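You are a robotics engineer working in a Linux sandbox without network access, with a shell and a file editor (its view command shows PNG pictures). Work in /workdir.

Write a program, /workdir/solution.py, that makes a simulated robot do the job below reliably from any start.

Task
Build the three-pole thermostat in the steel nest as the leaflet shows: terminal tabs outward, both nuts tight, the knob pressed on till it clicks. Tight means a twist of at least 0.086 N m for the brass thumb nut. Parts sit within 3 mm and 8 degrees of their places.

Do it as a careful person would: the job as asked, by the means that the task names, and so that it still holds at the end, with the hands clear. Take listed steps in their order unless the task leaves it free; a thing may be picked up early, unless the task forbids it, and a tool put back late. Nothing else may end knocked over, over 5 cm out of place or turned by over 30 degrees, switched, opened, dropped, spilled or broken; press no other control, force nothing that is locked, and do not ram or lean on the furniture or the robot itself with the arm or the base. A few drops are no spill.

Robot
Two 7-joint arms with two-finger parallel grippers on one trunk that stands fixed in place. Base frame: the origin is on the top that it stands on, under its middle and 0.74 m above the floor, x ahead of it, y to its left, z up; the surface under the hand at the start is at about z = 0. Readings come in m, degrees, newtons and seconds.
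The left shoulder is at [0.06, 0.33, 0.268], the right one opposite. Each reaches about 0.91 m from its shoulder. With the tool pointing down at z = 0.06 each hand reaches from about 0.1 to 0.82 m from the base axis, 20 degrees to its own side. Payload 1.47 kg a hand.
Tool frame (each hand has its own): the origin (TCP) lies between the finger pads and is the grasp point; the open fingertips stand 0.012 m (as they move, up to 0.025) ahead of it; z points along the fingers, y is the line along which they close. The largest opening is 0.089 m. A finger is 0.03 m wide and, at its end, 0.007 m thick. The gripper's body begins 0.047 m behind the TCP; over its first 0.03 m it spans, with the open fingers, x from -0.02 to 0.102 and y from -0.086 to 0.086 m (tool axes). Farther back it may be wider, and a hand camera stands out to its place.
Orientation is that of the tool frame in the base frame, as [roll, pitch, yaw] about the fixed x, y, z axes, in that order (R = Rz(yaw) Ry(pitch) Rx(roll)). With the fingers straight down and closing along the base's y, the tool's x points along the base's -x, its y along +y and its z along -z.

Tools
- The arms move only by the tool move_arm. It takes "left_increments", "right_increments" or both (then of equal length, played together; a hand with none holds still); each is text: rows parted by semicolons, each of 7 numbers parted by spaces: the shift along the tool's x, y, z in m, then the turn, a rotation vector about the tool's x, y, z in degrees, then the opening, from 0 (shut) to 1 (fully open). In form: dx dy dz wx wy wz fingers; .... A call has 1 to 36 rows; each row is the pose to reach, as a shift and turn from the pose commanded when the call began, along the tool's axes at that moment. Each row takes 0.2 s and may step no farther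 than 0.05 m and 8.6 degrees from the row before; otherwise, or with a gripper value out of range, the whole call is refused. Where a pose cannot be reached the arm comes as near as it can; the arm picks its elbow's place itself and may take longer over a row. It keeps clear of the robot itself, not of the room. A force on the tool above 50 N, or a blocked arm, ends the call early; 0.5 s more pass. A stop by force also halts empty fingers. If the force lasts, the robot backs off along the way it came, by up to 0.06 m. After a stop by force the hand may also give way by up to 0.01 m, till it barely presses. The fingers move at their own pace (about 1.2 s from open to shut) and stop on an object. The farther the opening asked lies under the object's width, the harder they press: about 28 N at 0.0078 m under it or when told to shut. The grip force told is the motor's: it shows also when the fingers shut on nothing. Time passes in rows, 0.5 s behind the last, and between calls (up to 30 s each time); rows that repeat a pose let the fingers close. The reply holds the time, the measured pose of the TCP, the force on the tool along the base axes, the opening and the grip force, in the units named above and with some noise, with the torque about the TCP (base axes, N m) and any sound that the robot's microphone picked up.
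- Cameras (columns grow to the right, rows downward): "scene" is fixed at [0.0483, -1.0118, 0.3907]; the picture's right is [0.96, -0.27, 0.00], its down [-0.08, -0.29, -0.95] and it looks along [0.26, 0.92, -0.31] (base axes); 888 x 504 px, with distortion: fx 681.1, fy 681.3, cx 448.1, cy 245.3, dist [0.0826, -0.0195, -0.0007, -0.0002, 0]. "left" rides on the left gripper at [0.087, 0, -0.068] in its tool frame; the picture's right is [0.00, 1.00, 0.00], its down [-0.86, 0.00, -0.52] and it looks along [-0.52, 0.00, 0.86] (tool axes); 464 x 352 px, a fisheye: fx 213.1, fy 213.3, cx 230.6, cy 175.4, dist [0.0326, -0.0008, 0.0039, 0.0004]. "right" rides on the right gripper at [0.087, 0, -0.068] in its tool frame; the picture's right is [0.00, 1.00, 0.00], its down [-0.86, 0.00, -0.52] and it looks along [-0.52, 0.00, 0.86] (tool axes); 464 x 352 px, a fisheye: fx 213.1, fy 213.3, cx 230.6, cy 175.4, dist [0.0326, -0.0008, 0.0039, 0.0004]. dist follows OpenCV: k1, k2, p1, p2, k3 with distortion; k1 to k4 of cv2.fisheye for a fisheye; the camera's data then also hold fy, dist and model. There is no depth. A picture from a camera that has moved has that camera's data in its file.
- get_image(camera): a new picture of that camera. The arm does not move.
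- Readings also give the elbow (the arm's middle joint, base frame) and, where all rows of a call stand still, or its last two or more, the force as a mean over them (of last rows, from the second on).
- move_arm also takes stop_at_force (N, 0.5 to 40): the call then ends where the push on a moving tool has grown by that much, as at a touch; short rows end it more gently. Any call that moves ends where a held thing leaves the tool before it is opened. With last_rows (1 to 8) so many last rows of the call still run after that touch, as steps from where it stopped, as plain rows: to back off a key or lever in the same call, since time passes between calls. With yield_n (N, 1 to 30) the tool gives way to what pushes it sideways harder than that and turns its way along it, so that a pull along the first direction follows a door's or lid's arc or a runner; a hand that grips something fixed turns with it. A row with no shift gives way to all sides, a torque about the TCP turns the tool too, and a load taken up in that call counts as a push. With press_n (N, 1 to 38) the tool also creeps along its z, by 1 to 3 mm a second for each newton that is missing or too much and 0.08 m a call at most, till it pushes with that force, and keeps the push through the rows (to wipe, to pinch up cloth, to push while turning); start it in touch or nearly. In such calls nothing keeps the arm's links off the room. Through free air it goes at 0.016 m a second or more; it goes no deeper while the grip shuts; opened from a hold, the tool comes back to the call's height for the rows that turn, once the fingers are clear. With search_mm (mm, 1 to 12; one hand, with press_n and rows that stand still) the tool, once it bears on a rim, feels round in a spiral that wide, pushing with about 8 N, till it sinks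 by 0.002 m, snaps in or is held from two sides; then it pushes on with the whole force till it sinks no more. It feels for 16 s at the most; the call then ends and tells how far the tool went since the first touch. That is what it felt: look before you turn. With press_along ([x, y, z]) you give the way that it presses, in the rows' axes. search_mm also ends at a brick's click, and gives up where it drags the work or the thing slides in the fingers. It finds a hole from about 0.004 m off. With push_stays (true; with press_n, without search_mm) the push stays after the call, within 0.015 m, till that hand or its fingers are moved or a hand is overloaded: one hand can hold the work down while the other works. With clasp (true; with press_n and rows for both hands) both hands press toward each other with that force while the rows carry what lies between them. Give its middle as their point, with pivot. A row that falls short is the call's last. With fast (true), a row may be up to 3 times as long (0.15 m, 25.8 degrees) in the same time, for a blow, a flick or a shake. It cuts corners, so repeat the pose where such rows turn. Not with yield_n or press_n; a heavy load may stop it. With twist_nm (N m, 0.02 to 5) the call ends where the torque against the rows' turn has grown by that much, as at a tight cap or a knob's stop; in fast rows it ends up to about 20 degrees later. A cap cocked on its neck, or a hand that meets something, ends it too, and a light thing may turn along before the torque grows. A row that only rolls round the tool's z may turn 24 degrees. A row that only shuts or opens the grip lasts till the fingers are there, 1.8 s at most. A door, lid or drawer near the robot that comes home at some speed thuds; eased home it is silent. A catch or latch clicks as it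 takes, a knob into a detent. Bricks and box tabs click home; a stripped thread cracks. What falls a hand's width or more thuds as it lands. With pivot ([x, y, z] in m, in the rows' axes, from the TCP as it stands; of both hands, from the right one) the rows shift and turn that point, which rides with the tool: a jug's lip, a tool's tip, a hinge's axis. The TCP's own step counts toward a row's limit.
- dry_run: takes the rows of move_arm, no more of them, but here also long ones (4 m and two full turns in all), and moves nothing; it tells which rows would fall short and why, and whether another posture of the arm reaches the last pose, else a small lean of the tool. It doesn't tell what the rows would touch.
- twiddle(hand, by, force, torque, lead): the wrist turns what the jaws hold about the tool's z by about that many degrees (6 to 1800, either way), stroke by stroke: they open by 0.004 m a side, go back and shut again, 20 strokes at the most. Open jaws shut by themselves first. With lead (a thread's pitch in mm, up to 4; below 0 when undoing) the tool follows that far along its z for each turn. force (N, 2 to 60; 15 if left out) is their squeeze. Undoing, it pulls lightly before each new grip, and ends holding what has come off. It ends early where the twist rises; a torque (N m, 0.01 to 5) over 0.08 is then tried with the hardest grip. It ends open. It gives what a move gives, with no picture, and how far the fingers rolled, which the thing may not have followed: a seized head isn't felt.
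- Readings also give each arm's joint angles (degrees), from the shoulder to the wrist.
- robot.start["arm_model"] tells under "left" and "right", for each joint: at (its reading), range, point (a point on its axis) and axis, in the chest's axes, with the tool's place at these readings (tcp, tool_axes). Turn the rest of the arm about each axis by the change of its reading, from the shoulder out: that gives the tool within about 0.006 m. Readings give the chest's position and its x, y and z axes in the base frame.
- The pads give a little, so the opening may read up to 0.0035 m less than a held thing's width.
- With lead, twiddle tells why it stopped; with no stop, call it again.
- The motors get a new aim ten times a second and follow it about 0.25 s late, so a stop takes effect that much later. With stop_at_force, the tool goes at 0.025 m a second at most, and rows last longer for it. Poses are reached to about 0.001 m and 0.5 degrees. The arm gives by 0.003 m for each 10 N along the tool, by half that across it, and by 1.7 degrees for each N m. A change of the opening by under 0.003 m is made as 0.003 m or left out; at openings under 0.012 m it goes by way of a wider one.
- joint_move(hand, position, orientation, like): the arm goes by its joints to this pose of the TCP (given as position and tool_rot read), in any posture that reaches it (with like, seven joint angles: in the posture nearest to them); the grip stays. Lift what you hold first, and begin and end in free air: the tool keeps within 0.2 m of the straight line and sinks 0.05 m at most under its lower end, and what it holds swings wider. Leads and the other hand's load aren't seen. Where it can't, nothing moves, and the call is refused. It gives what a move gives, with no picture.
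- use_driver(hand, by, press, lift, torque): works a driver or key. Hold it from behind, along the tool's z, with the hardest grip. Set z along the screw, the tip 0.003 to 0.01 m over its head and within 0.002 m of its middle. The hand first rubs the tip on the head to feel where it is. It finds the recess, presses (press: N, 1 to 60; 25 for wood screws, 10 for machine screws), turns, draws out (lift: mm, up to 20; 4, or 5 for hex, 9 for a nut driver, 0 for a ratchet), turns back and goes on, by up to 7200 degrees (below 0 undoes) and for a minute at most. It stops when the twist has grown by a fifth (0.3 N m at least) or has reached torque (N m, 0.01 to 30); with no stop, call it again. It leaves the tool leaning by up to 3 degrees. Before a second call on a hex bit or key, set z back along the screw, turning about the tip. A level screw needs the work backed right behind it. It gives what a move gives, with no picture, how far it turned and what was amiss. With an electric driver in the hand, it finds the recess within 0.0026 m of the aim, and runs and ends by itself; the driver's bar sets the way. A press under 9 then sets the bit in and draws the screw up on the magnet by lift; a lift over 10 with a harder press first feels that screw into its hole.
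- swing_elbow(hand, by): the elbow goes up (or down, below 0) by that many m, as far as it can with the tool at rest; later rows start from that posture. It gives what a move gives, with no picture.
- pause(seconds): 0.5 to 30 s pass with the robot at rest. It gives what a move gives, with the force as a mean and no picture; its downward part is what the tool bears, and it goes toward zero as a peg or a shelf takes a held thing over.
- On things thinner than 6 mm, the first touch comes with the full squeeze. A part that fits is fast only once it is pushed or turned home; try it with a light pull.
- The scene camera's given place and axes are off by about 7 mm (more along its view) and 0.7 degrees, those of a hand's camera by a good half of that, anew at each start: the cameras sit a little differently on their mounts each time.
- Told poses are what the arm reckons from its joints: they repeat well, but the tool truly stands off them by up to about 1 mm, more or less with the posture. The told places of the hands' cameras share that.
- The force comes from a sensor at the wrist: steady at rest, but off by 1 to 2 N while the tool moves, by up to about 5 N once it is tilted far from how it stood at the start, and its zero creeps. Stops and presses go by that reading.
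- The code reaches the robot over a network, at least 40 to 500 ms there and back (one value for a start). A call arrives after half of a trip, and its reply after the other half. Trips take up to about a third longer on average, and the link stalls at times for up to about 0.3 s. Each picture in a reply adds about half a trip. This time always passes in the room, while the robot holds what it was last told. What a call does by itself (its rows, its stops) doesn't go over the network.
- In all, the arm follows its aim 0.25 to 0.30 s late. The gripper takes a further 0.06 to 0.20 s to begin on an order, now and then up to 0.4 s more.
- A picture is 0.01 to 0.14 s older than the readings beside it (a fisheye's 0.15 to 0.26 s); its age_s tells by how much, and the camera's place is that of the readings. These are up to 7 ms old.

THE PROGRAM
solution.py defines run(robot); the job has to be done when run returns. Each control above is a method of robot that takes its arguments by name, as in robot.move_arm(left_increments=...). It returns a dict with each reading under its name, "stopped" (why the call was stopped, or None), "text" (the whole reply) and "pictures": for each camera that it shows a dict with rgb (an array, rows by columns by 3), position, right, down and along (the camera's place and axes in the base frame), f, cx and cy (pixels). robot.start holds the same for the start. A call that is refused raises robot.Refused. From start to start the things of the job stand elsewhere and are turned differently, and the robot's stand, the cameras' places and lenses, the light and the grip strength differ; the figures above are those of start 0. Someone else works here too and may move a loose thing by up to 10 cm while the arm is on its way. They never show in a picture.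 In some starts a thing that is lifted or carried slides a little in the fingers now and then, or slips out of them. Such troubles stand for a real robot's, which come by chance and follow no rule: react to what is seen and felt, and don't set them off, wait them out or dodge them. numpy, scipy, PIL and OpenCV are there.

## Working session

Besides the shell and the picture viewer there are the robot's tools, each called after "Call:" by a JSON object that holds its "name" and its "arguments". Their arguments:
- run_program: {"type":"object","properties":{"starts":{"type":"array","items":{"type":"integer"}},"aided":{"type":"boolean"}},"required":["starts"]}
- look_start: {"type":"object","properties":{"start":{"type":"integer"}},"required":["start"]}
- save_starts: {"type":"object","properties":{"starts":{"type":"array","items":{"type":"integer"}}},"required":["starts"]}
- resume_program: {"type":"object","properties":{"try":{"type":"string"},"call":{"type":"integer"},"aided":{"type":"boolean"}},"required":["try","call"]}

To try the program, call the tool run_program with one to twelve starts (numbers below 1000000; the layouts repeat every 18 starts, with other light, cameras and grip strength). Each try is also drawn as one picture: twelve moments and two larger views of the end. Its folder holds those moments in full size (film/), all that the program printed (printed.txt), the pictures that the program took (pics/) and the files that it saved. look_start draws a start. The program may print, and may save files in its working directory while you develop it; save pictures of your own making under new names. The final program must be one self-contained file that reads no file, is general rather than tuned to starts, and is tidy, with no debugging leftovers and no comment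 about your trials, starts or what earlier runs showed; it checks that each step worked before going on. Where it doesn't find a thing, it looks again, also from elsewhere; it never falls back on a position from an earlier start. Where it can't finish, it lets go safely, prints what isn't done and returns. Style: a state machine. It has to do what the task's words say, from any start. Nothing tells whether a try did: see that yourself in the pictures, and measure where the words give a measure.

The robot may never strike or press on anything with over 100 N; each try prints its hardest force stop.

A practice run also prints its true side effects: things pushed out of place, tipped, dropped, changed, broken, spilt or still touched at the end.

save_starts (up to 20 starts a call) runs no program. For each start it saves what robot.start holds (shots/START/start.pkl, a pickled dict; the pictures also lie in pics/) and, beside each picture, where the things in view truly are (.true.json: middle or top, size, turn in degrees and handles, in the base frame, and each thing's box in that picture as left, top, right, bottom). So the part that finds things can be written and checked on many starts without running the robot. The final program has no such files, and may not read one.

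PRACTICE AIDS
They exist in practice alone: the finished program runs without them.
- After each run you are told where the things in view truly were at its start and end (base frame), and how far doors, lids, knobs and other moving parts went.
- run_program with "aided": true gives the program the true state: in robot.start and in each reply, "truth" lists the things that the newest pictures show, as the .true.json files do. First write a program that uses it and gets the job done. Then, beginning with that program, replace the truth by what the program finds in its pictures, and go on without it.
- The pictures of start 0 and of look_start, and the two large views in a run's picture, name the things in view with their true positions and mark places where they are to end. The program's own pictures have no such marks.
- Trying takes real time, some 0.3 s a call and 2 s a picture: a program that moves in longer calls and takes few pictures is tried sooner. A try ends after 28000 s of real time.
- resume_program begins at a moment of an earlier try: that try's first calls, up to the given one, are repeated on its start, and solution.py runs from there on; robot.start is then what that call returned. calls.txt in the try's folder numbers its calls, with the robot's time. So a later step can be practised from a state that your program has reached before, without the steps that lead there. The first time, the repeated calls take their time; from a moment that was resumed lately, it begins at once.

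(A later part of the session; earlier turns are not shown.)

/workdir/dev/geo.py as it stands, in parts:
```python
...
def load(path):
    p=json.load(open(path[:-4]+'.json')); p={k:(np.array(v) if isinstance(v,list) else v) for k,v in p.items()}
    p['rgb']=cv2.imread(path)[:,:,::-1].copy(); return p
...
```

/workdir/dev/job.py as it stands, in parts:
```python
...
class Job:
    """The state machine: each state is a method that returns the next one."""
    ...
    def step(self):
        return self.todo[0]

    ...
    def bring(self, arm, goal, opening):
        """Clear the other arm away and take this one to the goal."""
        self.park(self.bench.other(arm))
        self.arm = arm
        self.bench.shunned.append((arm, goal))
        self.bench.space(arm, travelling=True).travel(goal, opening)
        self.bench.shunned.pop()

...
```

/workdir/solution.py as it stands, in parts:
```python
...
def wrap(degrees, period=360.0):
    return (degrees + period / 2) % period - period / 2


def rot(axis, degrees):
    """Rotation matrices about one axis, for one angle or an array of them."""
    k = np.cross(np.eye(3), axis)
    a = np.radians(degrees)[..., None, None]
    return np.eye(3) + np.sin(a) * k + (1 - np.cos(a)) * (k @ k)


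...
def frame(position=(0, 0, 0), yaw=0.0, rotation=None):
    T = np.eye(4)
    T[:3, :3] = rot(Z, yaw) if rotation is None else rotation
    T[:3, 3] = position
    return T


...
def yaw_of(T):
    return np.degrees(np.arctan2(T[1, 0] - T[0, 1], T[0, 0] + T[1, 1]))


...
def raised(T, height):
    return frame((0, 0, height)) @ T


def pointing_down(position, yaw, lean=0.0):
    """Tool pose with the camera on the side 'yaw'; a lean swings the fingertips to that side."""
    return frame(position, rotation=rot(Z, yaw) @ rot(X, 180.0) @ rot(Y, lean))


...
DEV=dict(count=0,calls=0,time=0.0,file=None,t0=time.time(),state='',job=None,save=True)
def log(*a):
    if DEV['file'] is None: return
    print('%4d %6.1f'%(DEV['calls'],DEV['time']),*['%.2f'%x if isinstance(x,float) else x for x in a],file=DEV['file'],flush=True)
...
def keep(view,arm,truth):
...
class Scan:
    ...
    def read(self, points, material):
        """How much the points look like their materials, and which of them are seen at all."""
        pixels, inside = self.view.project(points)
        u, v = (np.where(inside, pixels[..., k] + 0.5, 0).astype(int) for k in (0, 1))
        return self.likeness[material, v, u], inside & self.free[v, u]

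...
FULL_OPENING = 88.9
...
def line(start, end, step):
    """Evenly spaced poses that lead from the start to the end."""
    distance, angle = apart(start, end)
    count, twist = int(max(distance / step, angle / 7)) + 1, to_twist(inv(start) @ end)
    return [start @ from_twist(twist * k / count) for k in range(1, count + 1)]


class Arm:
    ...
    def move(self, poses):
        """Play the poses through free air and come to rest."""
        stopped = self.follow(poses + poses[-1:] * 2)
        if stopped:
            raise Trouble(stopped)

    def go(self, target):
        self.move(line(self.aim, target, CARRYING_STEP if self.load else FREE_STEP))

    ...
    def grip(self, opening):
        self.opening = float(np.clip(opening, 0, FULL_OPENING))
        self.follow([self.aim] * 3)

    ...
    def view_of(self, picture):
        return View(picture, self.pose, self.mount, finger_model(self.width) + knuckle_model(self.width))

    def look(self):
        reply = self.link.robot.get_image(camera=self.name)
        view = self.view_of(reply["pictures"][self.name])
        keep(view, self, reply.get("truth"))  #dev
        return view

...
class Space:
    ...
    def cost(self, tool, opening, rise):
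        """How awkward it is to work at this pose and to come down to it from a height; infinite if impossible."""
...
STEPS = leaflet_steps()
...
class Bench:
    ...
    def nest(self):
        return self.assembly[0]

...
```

```bash
cd /workdir/dev; cat job.py; cat build.py tools.py xshort.py lg.sh; cat /tmp/stat.py; ls /workdir /workdir/runs | head -80
```

```text
from bench import *
from collections import Counter

MOST_TRIES = {"orient": 5, "search": 24, "approach": 20, "align": 14, "insert": 7, "check": 8, "tighten": 4, "click": 4,
              "recover": 12}
HOVER = 12.0
PECKING_RADII = (1.1, 1.8, 0.8, 2.4)
NUT_TORQUE, THREAD_PITCH, LEAST_RUN = 0.14, 0.8, 1400
KNOB_PUSHES = (12, 21, 29, 36, 42, 47)


class Job:
    """The state machine: each state is a method that returns the next one."""

    def __init__(self, robot):
        self.link = Link(robot)
        self.arms = [Arm(self.link, name) for name in ("left", "right")]
        self.bench, self.todo, self.tries = Bench(self.arms), list(STEPS), Counter()
        self.overviews = [(arm, arm.view_of(arm.first_picture)) for arm in self.arms]
        self.uncalibrated, self.arm, self.plan = list(self.arms), self.arms[0], None
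        self.hint, self.offset, self.seat, self.source = None, frame(), frame(), frame()
        self.mishaps, self.given_up = 0, False

    def run(self, state):
        while state:
            self.tries[state.__name__] += 1
            if self.tries[state.__name__] > MOST_TRIES.get(state.__name__, np.inf):
                state = self.report if self.given_up else self.give_up
            log("==", state.__name__, self.todo[0].name if self.todo else "")  #dev
            DEV["state"] = state.__name__  #dev
            try:
                state = state()
            except Trouble as trouble:
                print(f"{state.__name__}: {trouble}")
                log("TROUBLE", trouble)  #dev
                state = self.recover

    @property
    def step(self):
        return self.todo[0]

    def park(self, arm):
        if not arm.parked:
            self.bench.space(arm, travelling=True).travel(arm.chain.forward(arm.rest), FULL_OPENING)
            arm.parked = True

    def bring(self, arm, goal, opening):
        """Clear the other arm away and take this one to the goal."""
        self.park(self.bench.other(arm))
        self.arm = arm
        self.bench.shunned.append((arm, goal))
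        self.bench.space(arm, travelling=True).travel(goal, opening)
        self.bench.shunned.pop()

    def orient(self):
        """Find the nest and the leaflet, whose side tells which way round the thermostat is built."""
        views = [view for _, view in self.overviews]
        nest = find_nest(views)
        layout = nest and find_leaflet(views, nest)
        if layout:
            self.bench.lay_out(*layout)
            return self.calibrate
        for arm in self.arms:
            turn = (35, -70, 105, -140, 0)[self.tries["orient"] - 1]
            arm.go(raised(arm.aim, max(0, 460 - arm.aim[2, 3])) @ frame(yaw=turn))
            self.overviews.append((arm, arm.look()))
        return self.orient

    def calibrate(self):
        """Measure a camera's mount from the fingers' outline against the bright nest."""
        bench, nest = self.bench, self.bench.nest
        arm = min(self.uncalibrated, key=lambda arm: np.linalg.norm(arm.pose[:3, 3] - nest.place))
        self.bring(arm, bench.over_nest(arm, 250), FULL_OPENING)
        view, mount = arm.look(), arm.mount
        if len(self.uncalibrated) == 2:
            nest.pose = fit([view], NEST.solids, nest.pose, (8, 8, 0.01, 0.01, 0.01, 3)).pose
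            bench.take_in(arm, view)
        self.bring(arm, bench.over_nest(arm, 50), FULL_OPENING)
        close_view = arm.calibrate(nest.solids)
        views = [view for owner, view in self.overviews if owner is arm] + [view, close_view]
        for view in views:
            view.pose = view.tool @ arm.mount
        found = fit(views[-2:], NEST.solids, nest.pose, (5, 5, 0.01, 0.01, 0.01, 2))
        log("nest", to_twist(inv(nest.pose) @ found.pose), found.quality)  #dev
        if found.quality < 0.5:
            arm.mount = mount
            raise Trouble("the nest is not where it was seen")
        nest.pose = found.pose
        if len(self.uncalibrated) == 2:
            bench.loose = []
        for view in views[:-1]:
            bench.take_in(arm, view)
        self.uncalibrated.remove(arm)
        return self.calibrate if self.uncalibrated else self.choose

    def choose(self):
        """Plan how to fetch the next part."""
        if self.given_up or not self.todo:
            return self.withdraw
        bench = self.bench
        log(show(bench.loose))  #dev
        crowding = [thing for thing in bench.loose if thing.kind in (BRACKET, NUT, KNOB) and bench.from_nest(thing.place) < 85]
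        due = [thing for thing in bench.loose if thing.kind is self.step.kind]
        self.plan = bench.plan(self.step, crowding) or bench.plan(self.step, due)
        return self.approach if self.plan else self.search

    def search(self):
        """Look at the nearest stretch of the bench that has not been seen well."""
        bench = self.bench
        homes = [tray.place for tray in bench.trays if tray.kind.solids[0].material == self.step.kind.home]
        if homes and self.hint is None:
            self.hint = homes[0]
            bench.forget(self.hint, 90)
        spot, height = bench.next_spot(bench.nest.place if self.hint is None else self.hint)
        viewpoint = bench.viewpoint(spot, height, 7.0 * self.tries["search"])
        log("search", spot, height, viewpoint is not None)  #dev
        if viewpoint:
            self.bring(*viewpoint, FULL_OPENING)
            bench.take_in(self.arm, self.arm.look())
        return self.choose

    def approach(self):
        """Hover over the part and look at it from near by."""
        plan, arm, bench = self.plan, self.plan.arm, self.bench
        tool = plan.thing.pose @ plan.hold
        rise = max(plan.thing.cloud[:, 2].max() + 25, 52) - lowest(placed(hand_volume(plan.opening), tool))
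        log("plan", arm.name, show([plan.thing]), plan.grip[1:], plan.opening, "cost", plan.cost, plan.turn, to_twist(plan.goal))  #dev
        self.bring(arm, raised(tool, rise), plan.opening)
        thing = bench.take_in(arm, arm.look(), plan.thing)
        log("shown", show([thing] if thing else []), thing and getattr(thing, "info", None))  #dev
        if not thing:
            self.hint = plan.thing.place
            bench.forget(self.hint, 130)
            return self.choose
        self.plan = bench.plan(self.step, [thing])
        if not self.plan:
            return self.choose
        self.source = thing.pose
        distance, angle = apart(thing.pose @ self.plan.hold, tool)
        return self.grasp if self.plan.arm is arm and distance < 12 and angle < 20 else self.approach

    def grasp(self):
        plan, arm = self.plan, self.arm
        tool = plan.thing.pose @ plan.hold
        arm.opening = plan.opening
        arm.go(raised(tool, max(0, (arm.aim - tool)[2, 3])))
        arm.go(raised(tool, max(4, plan.thing.kind.height - plan.grip.tip + 4)))
        if arm.feel(tool, 9, step=3):
            raise Trouble(f"the fingers met something on their way to the {plan.thing.kind.name}")
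        arm.grip(0)
        log("width", arm.width, "tool off", to_twist(inv(tool) @ arm.pose))  #dev
        if abs(arm.width - plan.grip.width + 0.5) > 2.5:
            raise Trouble(f"the fingers did not close on the {plan.thing.kind.name} as they should")
        aside = (inv(arm.pose) @ plan.thing.pose - inv(plan.hold))[:3, 3] * (1, 0, 1)
        arm.load = Thing(plan.thing.kind, frame(aside) @ inv(plan.hold))
        self.bench.take_away(plan.thing)
        self.mishaps = 0
        return self.carry

    def locate_load(self, view):
        arm = self.arm
        held = find_load(view, arm.load, arm.width, solids_of(self.bench.assembly + self.bench.loose))
        log("held", to_twist(inv(view.tool) @ held.pose @ inv(arm.load.pose)), held.quality, held.count)  #dev
        if held.quality > 0.35:
            arm.load.pose = inv(view.tool) @ held.pose

    def carry(self):
        arm, plan = self.arm, self.plan
        self.bring(arm, raised(plan.goal @ inv(arm.load.pose), 50 if plan.turn is None else self.step.entry + HOVER), 0)
        self.make_sure_of_load()
        return self.set_down if plan.turn is None else self.align

    def make_sure_of_load(self):
        if self.arm.width < self.plan.grip.width - 4:
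            raise Trouble(f"the {self.arm.load.kind.name} has left the fingers")

    def locate_seat(self, view, part_pose):
        base = self.bench.fitted(self.step.base)[0]
        self.offset = self.bench.register(view, base, placed(self.step.kind.solids, part_pose))
        self.seat = self.offset @ base.pose @ self.step.seat @ frame(yaw=self.plan.turn)

    def align(self):
        """See how the part sits in the fingers and where its seat is, and bring the one over the other."""
        arm, step = self.arm, self.step
        view = arm.look()
        self.make_sure_of_load()
        self.locate_load(view)
        self.locate_seat(view, view.tool @ arm.load.pose)
        error = to_twist(inv(self.seat) @ view.tool @ arm.load.pose)
        log("correction", error)  #dev
        if np.linalg.norm(error[:2]) < 2.5 and np.linalg.norm(error[3:]) < 2:
            return self.insert
        arm.go(raised(self.seat @ inv(arm.load.pose), step.entry + HOVER))
        return self.align

    def height_of_load(self):
        return (inv(self.seat) @ self.arm.pose @ self.arm.load.pose)[2, 3]

    def touch(self, aside):
        """Lift the part a little and lower it, shifted aside, till it bears; returns its height over the seat."""
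        arm, height = self.arm, self.height_of_load()
        tool, lift = self.seat @ inv(arm.load.pose) @ frame(aside), np.clip(self.step.entry + HOVER - height, 0, 4)
        arm.move([raised(arm.aim, lift), raised(tool, height + lift)])
        lifted = self.height_of_load() - height  #dev
        arm.feel(raised(tool, -10), 6)
        first = self.height_of_load()  #dev
        height = (inv(self.seat) @ arm.press(8) @ arm.load.pose)[2, 3]
        log("touch", aside[:2], "lift %.1f: %.1f %.1f %.1f" % (lifted, first, height, self.height_of_load()), "off", (inv(self.seat) @ arm.pose @ arm.load.pose)[:2, 3], "F", arm.force)  #dev
        self.make_sure_of_load()
        return height

    def insert(self):
        """Lower the part into its seat; while it lands on the rim, try again a little to each side."""
        arm, step, attempt = self.arm, self.step, self.tries["insert"] - 1
        self.link.sounds.clear()
        if step.kind in (TERMINAL, BRIDGE, NUT):
            slide = self.touch(3 * (-1) ** attempt * Y) - step.entry
            arm.load.pose = frame(slide * Z) @ arm.load.pose
        ring = rot(Z, np.array([0, 120, 240, 60, 180, 300]) + 30 * attempt) @ X * PECKING_RADII[attempt % 4]
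        for aside in (np.zeros(3), *ring):
            if self.touch(aside) < step.short + min(3.0, (step.entry - step.short) / 2):
                return self.tighten if step.kind is NUT else self.release
        arm.go(raised(arm.aim, step.entry + HOVER - self.height_of_load()))
        if attempt == 2:
            self.put_back()
            return self.carry
        return self.align

    def turn_nut(self, way, **options):
        """Twiddle one way till something stops it; returns what that was and how far the fingers rolled."""
        arm, stopped, rolled = self.arm, None, 0.0
        while not stopped and rolled < 3300:
            stopped = arm.use("twiddle", by=1800 * way, lead=THREAD_PITCH * way, **options)
            rolled += max(abs(self.link.latest.get("fingers rolled", 0)), 100)
        arm.opening = arm.width
        log("rolled", rolled, "height", self.height_of_load())  #dev
        return stopped or "", rolled

    def tighten(self):
        """Run the nut down its thread till the wrist feels the torque; undo one that binds or does not take."""
        arm = self.arm
        stopped, rolled = self.turn_nut(1, torque=NUT_TORQUE)
        if "torque" in stopped and rolled > LEAST_RUN:
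            return self.release
        self.make_sure_of_load()
        if "come off" not in self.turn_nut(-1)[0]:
            return self.tighten
        arm.grip(0)
        if arm.feel(raised(arm.aim, self.step.entry + HOVER - self.height_of_load()), 4):
            return self.tighten
        return self.align

    def release(self):
        arm, step = self.arm, self.step
        arm.grip(self.plan.grip.width + step.release)
        arm.load = None
        arm.go(raised(arm.aim, step.kind.height - self.plan.grip.tip + 12))
        return self.click if step.kind is KNOB else self.check

    def click(self):
        """Press on the knob with shut fingers, harder and harder, till it snaps home."""
        arm = self.arm
        top = self.seat @ self.plan.hold
        top[:3, 3] = apply(self.seat, (0, 0, KNOB.height + fingertip(0)))
        arm.opening = 0
        arm.go(raised(top, 12))
        arm.grip(0)
        zero = arm.force
        arm.feel(raised(top, -6), 4)
        for push in KNOB_PUSHES:
            force = arm.force - zero
            shift = frame((force[0] / 3.5, force[1] / 3.5, (force[2] - push - 3 * self.tries["click"] + 3) / 2.6))
            if self.link.heard("snap") or arm.follow(line(arm.aim, shift @ arm.aim, 1.5) + [shift @ arm.aim] * 2):
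                break
            log("push", push, arm.force - zero, (arm.pose - top)[:3, 3])  #dev
        arm.go(raised(arm.aim, 45))
        arm.opening = 60
        arm.go(raised(top, 18))
        return self.check if self.link.heard("snap") else self.click

    def check(self):
        """See that the part sits in its seat; in doubt look again from elsewhere, then take it up anew."""
        arm, step, bench = self.arm, self.step, self.bench
        view = arm.look()
        self.locate_seat(view, self.seat)
        others = placed(solids_of(bench.assembly), self.offset)
        found = max((fit([view], step.kind.solids, raised(self.seat, height), (0.4, 0.4, 2, 1, 1, 2), others,
                         reaches=(5, 3, 2, 2)) for height in (0, 3, 6)), key=lambda found: found.quality)
        log("seated", to_twist(inv(self.seat) @ found.pose), found.quality, found.count)  #dev
        if found.quality > 0.45 and abs((inv(self.seat) @ found.pose)[2, 3]) < min(3.2, 0.55 * step.entry):
            return self.go_on
        log("NOT SEATED")  #dev
        if self.tries["check"] % 2 or step.kind in (NUT, KNOB):
            arm.go(raised(arm.aim, 15))
            arm.go(arm.aim @ frame(yaw=-35 * np.sign(arm.joints[6])))
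            return self.check
        if found.quality < 0.45:
            raise Trouble(f"the {step.kind.name} is not in its seat")
        self.plan = self.plan._replace(thing=Thing(step.kind, found.pose), opening=self.plan.grip.width + step.release)
        return self.grasp

    def go_on(self):
        """Count the part to the assembly and turn to the next step."""
        step, bench = self.todo.pop(0), self.bench
        bench.assembly.append(Thing(step.kind, bench.seat(step)))
        bench.shunned.clear()
        self.tries.clear()
        self.hint = None
        return self.choose

    def put_back(self):
        """Change the plan so that the held part goes back to where it was taken."""
        self.bench.shunned.append((self.arm, self.plan.goal @ self.plan.hold))
        self.plan = self.plan._replace(goal=self.source, turn=None)

    def set_down(self):
        """Put the part on a free place, to be taken anew."""
        arm, plan = self.arm, self.plan
        tool = plan.goal @ inv(arm.load.pose)
        arm.feel(raised(tool, HOVER + 3), 6, step=5)
        arm.feel(raised(tool, -5), 5)
        if (arm.pose - tool)[2, 3] > 9 and self.mishaps < 4:
            raise Trouble(f"the place for the {arm.load.kind.name} is not free")
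        arm.grip(plan.opening)
        self.bench.loose.append(Thing(arm.load.kind, plan.goal))
        arm.load = None
        return self.choose

    def recover(self):
        """With a part in the fingers try again, then put it back, then put it down; else look at what has happened."""
        arm = self.arm
        if arm.load and arm.width > self.plan.grip.width - 4:
            self.mishaps += 1
            arm.grip(0)
            if self.mishaps == 2:
                self.put_back()
            if self.mishaps < 4:
                return self.carry
            self.plan = self.plan._replace(goal=raised(arm.aim @ arm.load.pose, -(arm.aim @ arm.load.pose)[2, 3]))
            return self.set_down
        if self.plan:
            self.hint = arm.pose[:3, 3] * (1, 1, 0)
            self.bench.forget(self.hint, 130)
            arm.load = None
            arm.grip(arm.width + 5)
        arm.go(raised(arm.aim, max(10, 150 - arm.aim[2, 3])))
        arm.grip(FULL_OPENING)
        if self.given_up:
            return self.withdraw
        if self.uncalibrated:
            return self.calibrate if self.bench.assembly else self.orient
        self.bench.take_in(arm, arm.look())
        return self.choose

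    def give_up(self):
        self.given_up, self.mishaps = True, 1
        self.tries = Counter(recover=6)
        return self.recover

    def withdraw(self):
        if self.bench.assembly:
            self.park(self.arm)
        return self.report

    def report(self):
        print("Not done: " + ", ".join(step.name for step in self.todo) if self.todo else "The thermostat is built.")


def run(robot):
    DEV["file"] = open("log.txt", "w")  #dev
    job = Job(robot)
    DEV["job"] = job  #dev
    job.run(job.orient)
"""python build.py [final | resume PATH]"""
import sys,re
mode=sys.argv[1] if len(sys.argv)>1 else 'dev'
mods='kin devlog vis parts find kinds arm space steps bench job'.split()
if mode=='final': mods.remove('devlog')
if mode=='exp': mods.append(sys.argv[2])
imports=[];body=[]
for m in mods:
    keep=[]
    for l in open(f'/workdir/dev/{m}.py').read().split('\n'):
        if re.match(r'from \w+ import \*',l) or mode=='final' and l.endswith('#dev'): continue
        if re.match(r'(import |from \S+ import )',l):
            if l not in imports: imports.append(l)
            continue
        keep.append(l)
    body.append('\n'.join(keep).strip('\n'))
head=''
if mode!='final': body.insert(0,'RESUME = %r'%(sys.argv[2] if mode=='resume' else None))
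open('/workdir/solution.py','w').write(head+'\n'.join(imports)+'\n\n'+'\n\n\n'.join(body)+'\n')
from kinds import *
import pickle, json, glob, time
np.set_printoptions(precision=2,suppress=True,linewidth=190)
KINDS={k.name:k for k in TRAYS+PARTS}
OFF=dict(terminal=(0,5,0),capsule=(0,-2.5,0))
def poses(things):
    out=[]
    for t in things:
        k=t['name'].split()[-1]
        if k in KINDS: out.append((k,frame((t['centre'][0]*1000,t['centre'][1]*1000,t['foot_top_z'][0]*1000),t['yaw'])@frame(OFF.get(k,(0,0,0)))))
    return out
def layout(n):
    seen={}
    for c in ('scene','left','right'):
        for t in json.load(open(f'/workdir/shots/{n%18}/pics/000_{c}.true.json'))['things']: seen[(t['name'],tuple(t['centre']))]=t
    return poses(seen.values())
def campose(p):
    u,_,vt=np.linalg.svd(np.array([p["right"],p["down"],p["along"]],float).T)
    return frame(np.array(p["position"],float)*1000,rotation=u@vt)
def start_view(n,h):
    s=pickle.load(open(f'/workdir/shots/{n}/start.pkl','rb'))
    T=frame(np.array(s[h+'_position'])*1000,rotation=Rotation.from_euler('xyz',s[h+'_tool_rot'],degrees=True).as_matrix())
    return View(s['pictures'][h],T,inv(T)@campose(s['pictures'][h]),finger_model(88.9)+knuckle_model(88.9))
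def restore(path):
    d=pickle.load(open(path,'rb')); v=View.__new__(View); v.__dict__.update(d)
    v.rgb=(cv2.imdecode(v.rgb,1) if v.rgb.ndim<3 else v.rgb).astype(np.float32)
    v.hand=[Solid(*s) for s in d.get('hand',d.get('fingers'))]
    K=dict(KINDS,nest=NEST)
    for k in ('load','assembly','loose'):
        if k in d: setattr(v,k,[Thing(K[n],*r) for n,*r in d[k]])
    for k in ('furniture','other'):
        if k in d: setattr(v,k,[Solid(*s) for s in d[k]])
    return v
def overlay(v,solids,others=(),n=480):
    E=visible_edges(v,solids,others); s,wt=measure(v,E,2)
    px,_=v.project(surface(solids,5))
    lo=px.min(0)-10; hi=px.max(0)+10; zoom=n/max(hi-lo); lo=(lo+hi)/2-n/zoom/2; px,_=v.project(E.point)
    im=cv2.warpAffine(v.rgb,np.array([[1/zoom,0,lo[0]],[0,1/zoom,lo[1]]]),(n,n),flags=cv2.INTER_CUBIC|cv2.WARP_INVERSE_MAP)
    im=(255*(im.clip(0,255)/255)**0.7).astype(np.uint8)
    for i,a in enumerate((px-lo)*zoom if len(s) else []):
        cv2.circle(im,(int(a[0]*16),int(a[1]*16)),16,(0,255,255) if abs(s[i])<1 and wt[i]>0.1 else (255,0,0),-1,cv2.LINE_AA,4)
    return np.ascontiguousarray(im[::-1,::-1,::-1])
def grid(ims,w):
    ims=list(ims)
    while len(ims)%w: ims.append(np.zeros_like(ims[0]))
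    return np.vstack([np.hstack(ims[i:i+w]) for i in range(0,len(ims),w)])
from job import *
def run(robot):
    DEV["file"] = open("log.txt", "w")
    job = Job(robot); DEV["job"] = job
    job.todo = [s for s in STEPS if s.name in ("switch body", "bridge 1", "yoke", "bracket", "nut 1", "knob")]
    job.run(job.orient)
#!/bin/bash
# lg.sh RUN [from] [to] : short log
grep -v "route\|picture\|== \(choose\|carry\|align\|insert\|release\|grasp\|approach\|check\)\|stop_at_force': [97]}" /workdir/runs/$1*/log.txt | grep -v "^ *[0-9]* *[0-9.]* [a-z]*(" | sed -n "${2:-1},${3:-400}p" | cut -c1-${W:-170}
import re,glob,collections,sys,numpy as np
rows=collections.defaultdict(list); lifts=[]; F=[]
for f in sorted(glob.glob('/workdir/runs/%s_start*/log.txt'%sys.argv[1])):
    cur=None; notes=[]; cnt=collections.Counter()
    for l in open(f):
        m=re.search(r'== (\w+) (.*)',l)
        if m:
            state,step=m.group(1),m.group(2).strip(); cnt[state]+=1
            if state=='insert': cur=[]; rows[re.sub(r' \d','',step) if not step.startswith('terminal') else ('term_mid' if step[-1] in '56' else 'term')].append(cur)
        m=re.search(r'touch \[.*?\] lift (\S+): (\S+) (\S+) (\S+) off .* F \[(.*)\]',l)
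        if m: cur.append(float(m.group(3))); lifts.append(float(m.group(1))); F.append([float(x) for x in m.group(5).split()])
        if 'TROUBLE' in l: notes.append('%s %s@%s: %s'%(step,state,l.split()[0],l.split('TROUBLE')[1].strip()[:60]))
        if 'NOT SEATED' in l: notes.append(step+' NOT SEATED')
        m=re.search(r'rolled (\d+)',l)
        if m and '~' not in l and not 2050<int(m.group(1))<2450: notes.append('rolled '+m.group(1))
        m=re.search(r'true load off \[(.*?)\]',l)
        if m and state=='align' and abs(float(m.group(1).split()[2]))>1.6: notes.append('slide %s %s'%(step[:4],m.group(1).split()[2]))
    print(f.split('/')[3][4:],{k:cnt[k] for k in('search','approach','align','set_down','inspect') if cnt[k]},notes)
for k,v in rows.items():
    n=collections.Counter(len(r) for r in v); last=[r[-1] for r in v if r]
    print('%-12s'%k,dict(sorted(n.items())),'last',np.percentile(last,[0,50,100]).round(1),'first',np.percentile([r[0] for r in v if r],[0,50,100]).round(1), [r for r in v if len(r)>4][:4])
print('lift',np.percentile([x for x in lifts if x>1.2],[0,5,50,95,100]).round(1),'Fz',np.percentile(np.array(F)[:,2],[0,5,50,95,100]).round(1))
/workdir:
dev
old
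pics
runs
shots
solution.py
start0

/workdir/runs:
003_start0
004_start0
005_start0
006_start0
007_start0
008_start0
009_start0
010_start0
011_start0
012_start0
013_start10
014_start0
015_start0
016_start0
017_start1
017_start2
017_start3
017_start4
018_start1
018_start2
018_start3
018_start5
018_start6
018_start7
018_start8
018_start9
019_start5
020_start0
020_start12
020_start16
020_start5
020_start7
020_start8
021_start0
022_start0
022_start7
023_start0
023_start7
024_start11
024_start13
024_start14
024_start15
024_start17
024_start18
024_start21
024_start22
024_start23
024_start28
024_start30
024_start34
```

```bash
cd /workdir/dev; python /tmp/stat.py 024 | cut -c1-330
```

```text
start11 {'search': 2, 'approach': 17, 'align': 16, 'set_down': 1} ['slide brid 3.4', 'slide brid 2.11']
start13 {'approach': 17, 'align': 16} ['slide term 2.8']
start14 {'search': 6, 'approach': 19, 'align': 16, 'set_down': 2} ['slide swit 1.8', 'slide term 2.02', 'yoke carry@329: stopped in row 15 (right hand): the held thing left the tool']
start15 {'search': 3, 'approach': 16, 'align': 16} ['slide term 2.94']
start17 {'approach': 17, 'align': 16} []
start18 {'approach': 17, 'align': 17} ['switch body carry@43: the left hand does not get there', 'slide yoke 3.21', 'bracket carry@363: stopped in row 9 (right hand): the held thing left the tool;', 'slide brac -3.56']
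start21 {'search': 21, 'approach': 20, 'align': 21, 'set_down': 3} ['yoke search@356: no free way for the left hand']
start22 {'approach': 20, 'align': 16, 'set_down': 2} ['yoke carry@272: stopped in row 6 (right hand): the held thing left the tool;']
start23 {'search': 1, 'approach': 20, 'align': 32, 'set_down': 3} ['slide term -2.26', 'slide term 1.71', 'slide brid 1.66']
start28 {'approach': 18, 'align': 17, 'set_down': 2} []
start30 {'approach': 19, 'align': 20, 'set_down': 1} []
start34 {'search': 3, 'approach': 16, 'align': 16} []
switch body  {1: 11, 3: 1} last [-0.6 -0.2  0.7] first [-0.6 -0.2  4.6] []
term         {2: 42, 4: 5, 5: 1, 8: 1} last [-0.4  0.   6.6] first [3.2 6.7 8.2] [[6.5, 6.2, 6.9, 6.4, -0.1], [5.4, 6.7, 6.8, 6.7, 6.7, 6.8, 5.9, 6.6]]
term_mid     {2: 20, 4: 3, 7: 1, 8: 2} last [2.7 4.4 6.8] first [4.8 6.8 7.6] [[5.6, 6.5, 6.9, 6.8, 5.8, 7.0, 6.2, 6.5], [6.9, 6.7, 6.8, 6.8, 6.5, 6.8, 6.2, 6.8], [7.1, 6.0, 6.2, 5.8, 6.0, 6.2, 5.6]]
bridge       {2: 28, 4: 6, 7: 2} last [-0.3  0.   0.7] first [6.6 7.3 8. ] [[7.3, 6.7, 6.7, 6.3, 6.1, 6.8, -0.2], [7.4, 6.9, 6.6, 6.1, 5.9, 6.8, -0.3]]
yoke         {1: 9, 3: 2, 7: 1} last [-0.4  0.   2.8] first [-0.2  0.  22.1] [[22.1, 22.1, 22.0, 22.0, 21.8, 7.8, -0.2]]
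capsule      {1: 12} last [-1.2 -0.2  0.6] first [-1.2 -0.2  0.6] []
bracket      {1: 11, 4: 1} last [-1.2 -0.4  0.2] first [-1.2 -0.4  9.8] []
nut          {2: 24} last [4.5 4.7 5.2] first [7.3 8.  9. ] []
knob         {1: 8, 3: 3, 4: 1} last [0.8 1.2 1.7] first [ 0.8  1.6 11.1] []
lift [1.3 1.5 2.8 4.2 6.4] Fz [-2.3  0.1  2.5  4.2  6.1]
```

```bash
cd /workdir/dev; grep -n "== align\|correction\|held\|TROUBLE\|touch" /workdir/runs/024_start23/log.txt | cut -c1-170 | sed -n 1,75p
```

```text
74:  61  148.5 == align switch body
77:  62  148.5 held [-0.75 -0.09 -1.2  -0.36  0.14  0.16] 0.93 524
79:  62  148.5 correction [-3.45  1.23 18.95 -0.11 -0.23 -0.3 ]
80:  63  150.4 == align switch body
83:  64  150.4 held [-0.06 -0.02  0.04 -0.04 -0.01  0.02] 0.92 508
85:  64  150.4 correction [ 0.03 -0.43 19.69 -0.16 -0.03 -0.12]
89:  68  159.1 touch [0. 0.] lift -0.2: 0.2 -0.1 -0.1 off [ 0.34 -0.13] F [-0.7  0.4  0.4]
111:  83  194.0 == align terminal 1
114:  84  194.0 held [-0.04 -0.03 -0.77 -0.    0.12  0.01] 0.72 18
116:  84  194.0 correction [ 2.28 -1.89 18.27  0.1  -0.07 -0.28]
117:  85  195.8 == align terminal 1
120:  86  195.8 held [-0.05 -0.    0.26 -0.    0.26  0.  ] 0.60 15
122:  86  195.8 correction [ 0.01  0.21 19.    0.1   0.15 -0.34]
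126:  90  203.6 touch [0. 3.] lift -0.2: 6.5 6.5 6.5 off [-1.8   3.59] F [0.  0.1 3.4]
129:  94  209.5 touch [0. 0.] lift 1.8: 6.2 6.2 6.2 off [-0.44  0.29] F [-1.6  0.5  2.4]
132:  98  215.3 touch [1.1 0. ] lift 3.0: 6.9 6.9 6.9 off [-2.12  0.28] F [-0.3  0.1  3.4]
135: 102  221.1 touch [-0.55  0.95] lift 1.9: 6.7 6.4 6.0 off [0.24 0.21] F [-0.1  2.6  3. ]
138: 106  227.9 touch [-0.55 -0.95] lift 2.5: 0.0 -0.1 0.0 off [ 0.35 -0.34] F [0.1 0.  3.2]
160: 121  257.4 == align terminal 2
163: 122  257.4 held [ 0.08 -0.02  2.27 -0.   -0.19  0.  ] 0.52 13
165: 122  257.4 correction [-2.51  1.46 15.47 -0.17  0.14  0.43]
166: 123  259.2 == align terminal 2
169: 124  259.2 held [-0.01  0.01  0.8   0.    0.02 -0.01] 0.60 15
171: 124  259.2 correction [-0.42 -0.34 17.8  -0.08  0.16 -0.06]
175: 128  267.4 touch [0. 3.] lift 1.8: 3.1 3.2 3.2 off [ 1.02 -3.99] F [ 0.1 -0.1  3.2]
178: 132  274.0 touch [0. 0.] lift 1.7: 0.0 -0.1 0.0 off [0.01 0.04] F [-0.8  0.9  2.6]
202: 149  310.9 == align terminal 3
205: 150  310.9 held [-0.07  0.09  0.53 -0.02  0.36  0.05] 0.94 32
207: 150  310.9 correction [ 2.3  -0.76 17.33 -0.16  0.19 -0.21]
211: 154  318.8 touch [0. 3.] lift 1.8: 5.4 5.4 5.4 off [-1.18  3.89] F [ 0.6 -0.9  3.1]
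214: 158  324.7 touch [0. 0.] lift 1.5: 6.8 6.7 6.7 off [-0.94  0.78] F [-0.1 -0.1  3.2]
217: 162  330.5 touch [1.1 0. ] lift 2.0: 6.8 6.8 6.8 off [-2.9  0.6] F [0.5 0.9 3.1]
220: 166  336.3 touch [-0.55  0.95] lift 2.1: 6.7 6.7 6.6 off [-1.03  1.8 ] F [-0.1  0.2  3.4]
223: 170  342.1 touch [-0.55 -0.95] lift 2.0: 6.8 6.7 6.6 off [ 0.38 -0.86] F [ 0.9 -0.8  1.8]
226: 174  347.9 touch [0.55 0.95] lift 2.4: 6.8 6.8 6.8 off [-1.8   1.26] F [-0.5  0.1  3.5]
229: 178  353.7 touch [-1.1  0. ] lift 2.1: 5.9 5.9 4.6 off [ 1.33 -0.21] F [0.  0.  0.1]
232: 182  359.4 touch [ 0.55 -0.95] lift 2.6: 6.7 6.6 6.6 off [-1.9  -0.34] F [-0.4 -0.1  3.6]
233: 183  360.7 == align terminal 3
236: 184  360.7 held [ 0.05 -0.15  1.13  0.01  0.23 -0.1 ] 0.97 35
238: 184  360.7 correction [-0.83 -0.88 16.   -0.42  0.29  0.15]
242: 188  368.4 touch [-0. -3.] lift 2.1: 5.7 5.6 5.6 off [-1.06 -2.62] F [ 0.6 -0.8  2.5]
245: 192  374.3 touch [0. 0.] lift 2.2: 6.6 6.5 6.5 off [0.5  0.35] F [-1.1  0.7  2.2]
248: 196  380.1 touch [1.56 0.9 ] lift 3.2: 7.2 7.2 7.2 off [-2.93  1.67] F [-0.3  0.3  3.4]
251: 200  386.0 touch [-1.56  0.9 ] lift 2.9: 6.0 0.2 0.3 off [0.77 0.88] F [-1.9  1.9  4.5]
272: 214  413.2 == align terminal 4
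275: 215  413.2 held [-0.14  0.45 -1.05  0.02  0.48  0.17] 0.87 39
277: 215  413.2 correction [-2.48  0.29 18.78  0.27 -0.43  0.03]
278: 216  415.1 == align terminal 4
281: 217  415.1 held [-0.03  0.13 -0.05 -0.02  0.34  0.07] 0.76 31
283: 217  415.1 correction [ 0.31  0.19 18.64 -0.13 -0.44 -0.06]
287: 221  422.8 touch [0. 3.] lift 0.3: 7.2 7.1 7.2 off [ 0.94 -2.98] F [ 0.2 -0.6  3.2]
290: 225  429.6 touch [0. 0.] lift 1.5: 0.0 0.1 0.1 off [-0.03 -0.05] F [0.1 0.1 2.9]
313: 241  464.0 == align terminal 5
316: 242  464.0 held [-0.08  0.08  0.38  0.    0.31  0.01] 0.58 11
318: 242  464.0 correction [ 2.71 -0.31 17.37 -0.32  0.04 -0.08]
319: 243  465.9 == align terminal 5
322: 244  465.9 held [-0.08 -0.12 -0.59 -0.    0.24  0.01] 0.75 15
324: 244  465.9 correction [-0.18  1.16 19.88  0.46  0.32 -0.15]
328: 248  473.8 touch [0. 3.] lift -0.3: 5.9 5.9 5.9 off [-0.47  3.87] F [-0.1 -0.5  3.4]
331: 252  479.7 touch [0. 0.] lift 2.6: 6.3 6.3 6.3 off [0.12 0.4 ] F [-1.9 -0.3  2.7]
334: 256  485.4 touch [1.1 0. ] lift 2.5: 8.1 8.1 8.1 off [-2.12  0.01] F [ 0.9 -0.6  2.9]
337: 260  491.4 touch [-0.55  0.95] lift 2.5: 7.0 5.5 5.5 off [0.36 1.13] F [-0.8  0.9  2.6]
358: 274  517.3 == align terminal 6
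361: 275  517.3 held [ 0.01 -0.03  1.12 -0.    0.04 -0.  ] 0.63 12
363: 275  517.3 correction [-2.78  0.76 16.17 -0.03  0.23  0.07]
364: 276  519.2 == align terminal 6
367: 277  519.2 held [-0.08 -0.06 -0.8  -0.    0.19  0.  ] 0.74 14
369: 277  519.2 correction [-0.    0.09 19.51  0.05  0.06  0.03]
373: 281  527.1 touch [0. 3.] lift -0.2: 5.7 5.6 5.6 off [ 1.06 -3.49] F [ 0.5 -0.2  2.5]
376: 285  532.9 touch [0. 0.] lift 2.6: 6.5 6.5 6.4 off [ 0.23 -0.52] F [-0.5  0.8  2.7]
379: 289  538.9 touch [1.1 0. ] lift 3.1: 6.9 6.9 6.9 off [ 2.46 -1.15] F [ 0.2 -0.2  3.3]
382: 293  544.8 touch [-0.55  0.95] lift 1.5: 6.8 6.8 6.8 off [ 0.86 -1.98] F [0.2 0.1 3. ]
385: 297  550.6 touch [-0.55 -0.95] lift 2.9: 6.1 5.8 5.9 off [-0.01  0.75] F [ 0.2 -1.3  2.6]
388: 301  556.4 touch [0.55 0.95] lift 2.4: 7.1 7.0 7.0 off [ 1.46 -1.48] F [ 0.1 -0.1  3.3]
391: 305  562.4 touch [-1.1  0. ] lift 2.4: 6.6 6.2 6.3 off [-0.06 -0.19] F [0.  0.1 3.5]
```

```bash
cd /workdir/dev; cat > xdrop.py <<'EOF'
from job import *
def run(robot):
    DEV["file"] = open("log.txt", "w")
    job = Job(robot); DEV["job"] = job; bench = job.bench
    rng = np.random.default_rng(int(robot.start["right_joint angles"][0] * 10) % 1000)
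    def until(state, stops):
        for _ in range(30):
            if state.__name__ in stops: return state
            DEV["state"] = state.__name__
            job.tries[state.__name__] += 1
            try: state = state()
            except Trouble as t:
                log("TROUBLE", t); state = job.recover
        return None
    until(job.orient, ("choose",))
    dropped = []
    plan0 = bench.plan
    bench.plan = lambda step, things: plan0(step, [t for t in things if t.kind is step.kind and all(np.linalg.norm((t.place - p)[:2]) > 22 for p in dropped)])
    for i in (1, 2, 7, 3, 8, 13, 4, 9, 14, 15, 12, 11):
        job.todo = [STEPS[i]]; job.tries.clear(); job.hint = None
        if not until(job.choose, ("carry",)): continue
        arm, name = job.arm, job.arm.load.kind.name
        try:
            arm.go(raised(arm.aim, rng.uniform(100, 136) - arm.aim[2, 3]))
            way = (bench.nest.place - arm.aim[:3, 3]) * (1, 1, 0); far = np.linalg.norm(way); way = rot(Z, rng.uniform(-40, 40)) @ way / far
            arm.go(frame(way * rng.uniform(0, np.clip(far - 130, 1, 130))) @ arm.aim)
            at = (arm.aim @ arm.load.pose)[:3, 3]
            arm.opening = arm.width + rng.choice([4, 12])
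            arm.move(line(arm.aim, frame(way * 60) @ arm.aim @ frame(yaw=rng.uniform(-15, 15)), 16))
        except Trouble as t: log("TROUBLE", t)
        arm.load = None
        arm.go(raised(arm.aim, max(10, 150 - arm.aim[2, 3]))); arm.grip(FULL_OPENING)
        DEV["state"] = "fell_" + name
        reply = robot.get_image(camera=arm.name); keep(arm.view_of(reply["pictures"][arm.name]), arm, reply["truth"])
        same = [t for t in reply["truth"] if t["name"].split()[-1] == name]
        known = [t.place for t in bench.loose if t.kind.name == name] + dropped
        new = [t for t in same if all(np.linalg.norm(np.array(t["centre"][:2]) * 1000 - p[:2]) > 9 for p in known)]
        if not new:
            print(name, "not seen"); continue
        t = min(new, key=lambda t: np.linalg.norm(np.array(t["centre"]) * 1000 - at))
        p = np.array(t["centre"]) * 1000; dropped.append(p)
        print(DEV["count"], name, "from", at.round(), "to", (p - at)[:2].round(), {k: v for k, v in t.items() if k in ("foot_top_z", "yaw")})
        log("DROPPED", t)
        if name not in ("terminal", "bridge", "nut"): continue
        space, first = bench.space(arm), yaw_of(arm.aim @ frame(rotation=rot(X, 180.0)))
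        options = [(yaw, lean, pointing_down(p * (1, 1, 0) + 5 * Z, yaw, lean) @ frame((0, 0, -60))) for yaw in range(0, 360, 15) for lean in (0, -20)]
        options = [(space.cost(T, FULL_OPENING, 0)[0], yaw, lean, T) for yaw, lean, T in options]
        used = []
        for k in range(3):
            good = [(c + abs(lean + 20 * (k > 0)) * 3 - 2 * min([abs(wrap(yaw - u)) for u in used] + [120]) + (0 if used else abs(wrap(yaw - first))), yaw, lean, T) for c, yaw, lean, T in options if np.isfinite(c)]
            if not good: break
            _, yaw, lean, T = min(good, key=lambda o: o[0]); used.append(yaw)
            try:
                job.bring(arm, T, FULL_OPENING)
                DEV["state"] = "near_" + name; log("NEAR", yaw, lean); arm.look()
            except Trouble as t: log("TROUBLE", t)
EOF
python build.py exp xdrop; python -c "import ast;ast.parse(open('/workdir/solution.py').read())"
```

```text
(no output)
```

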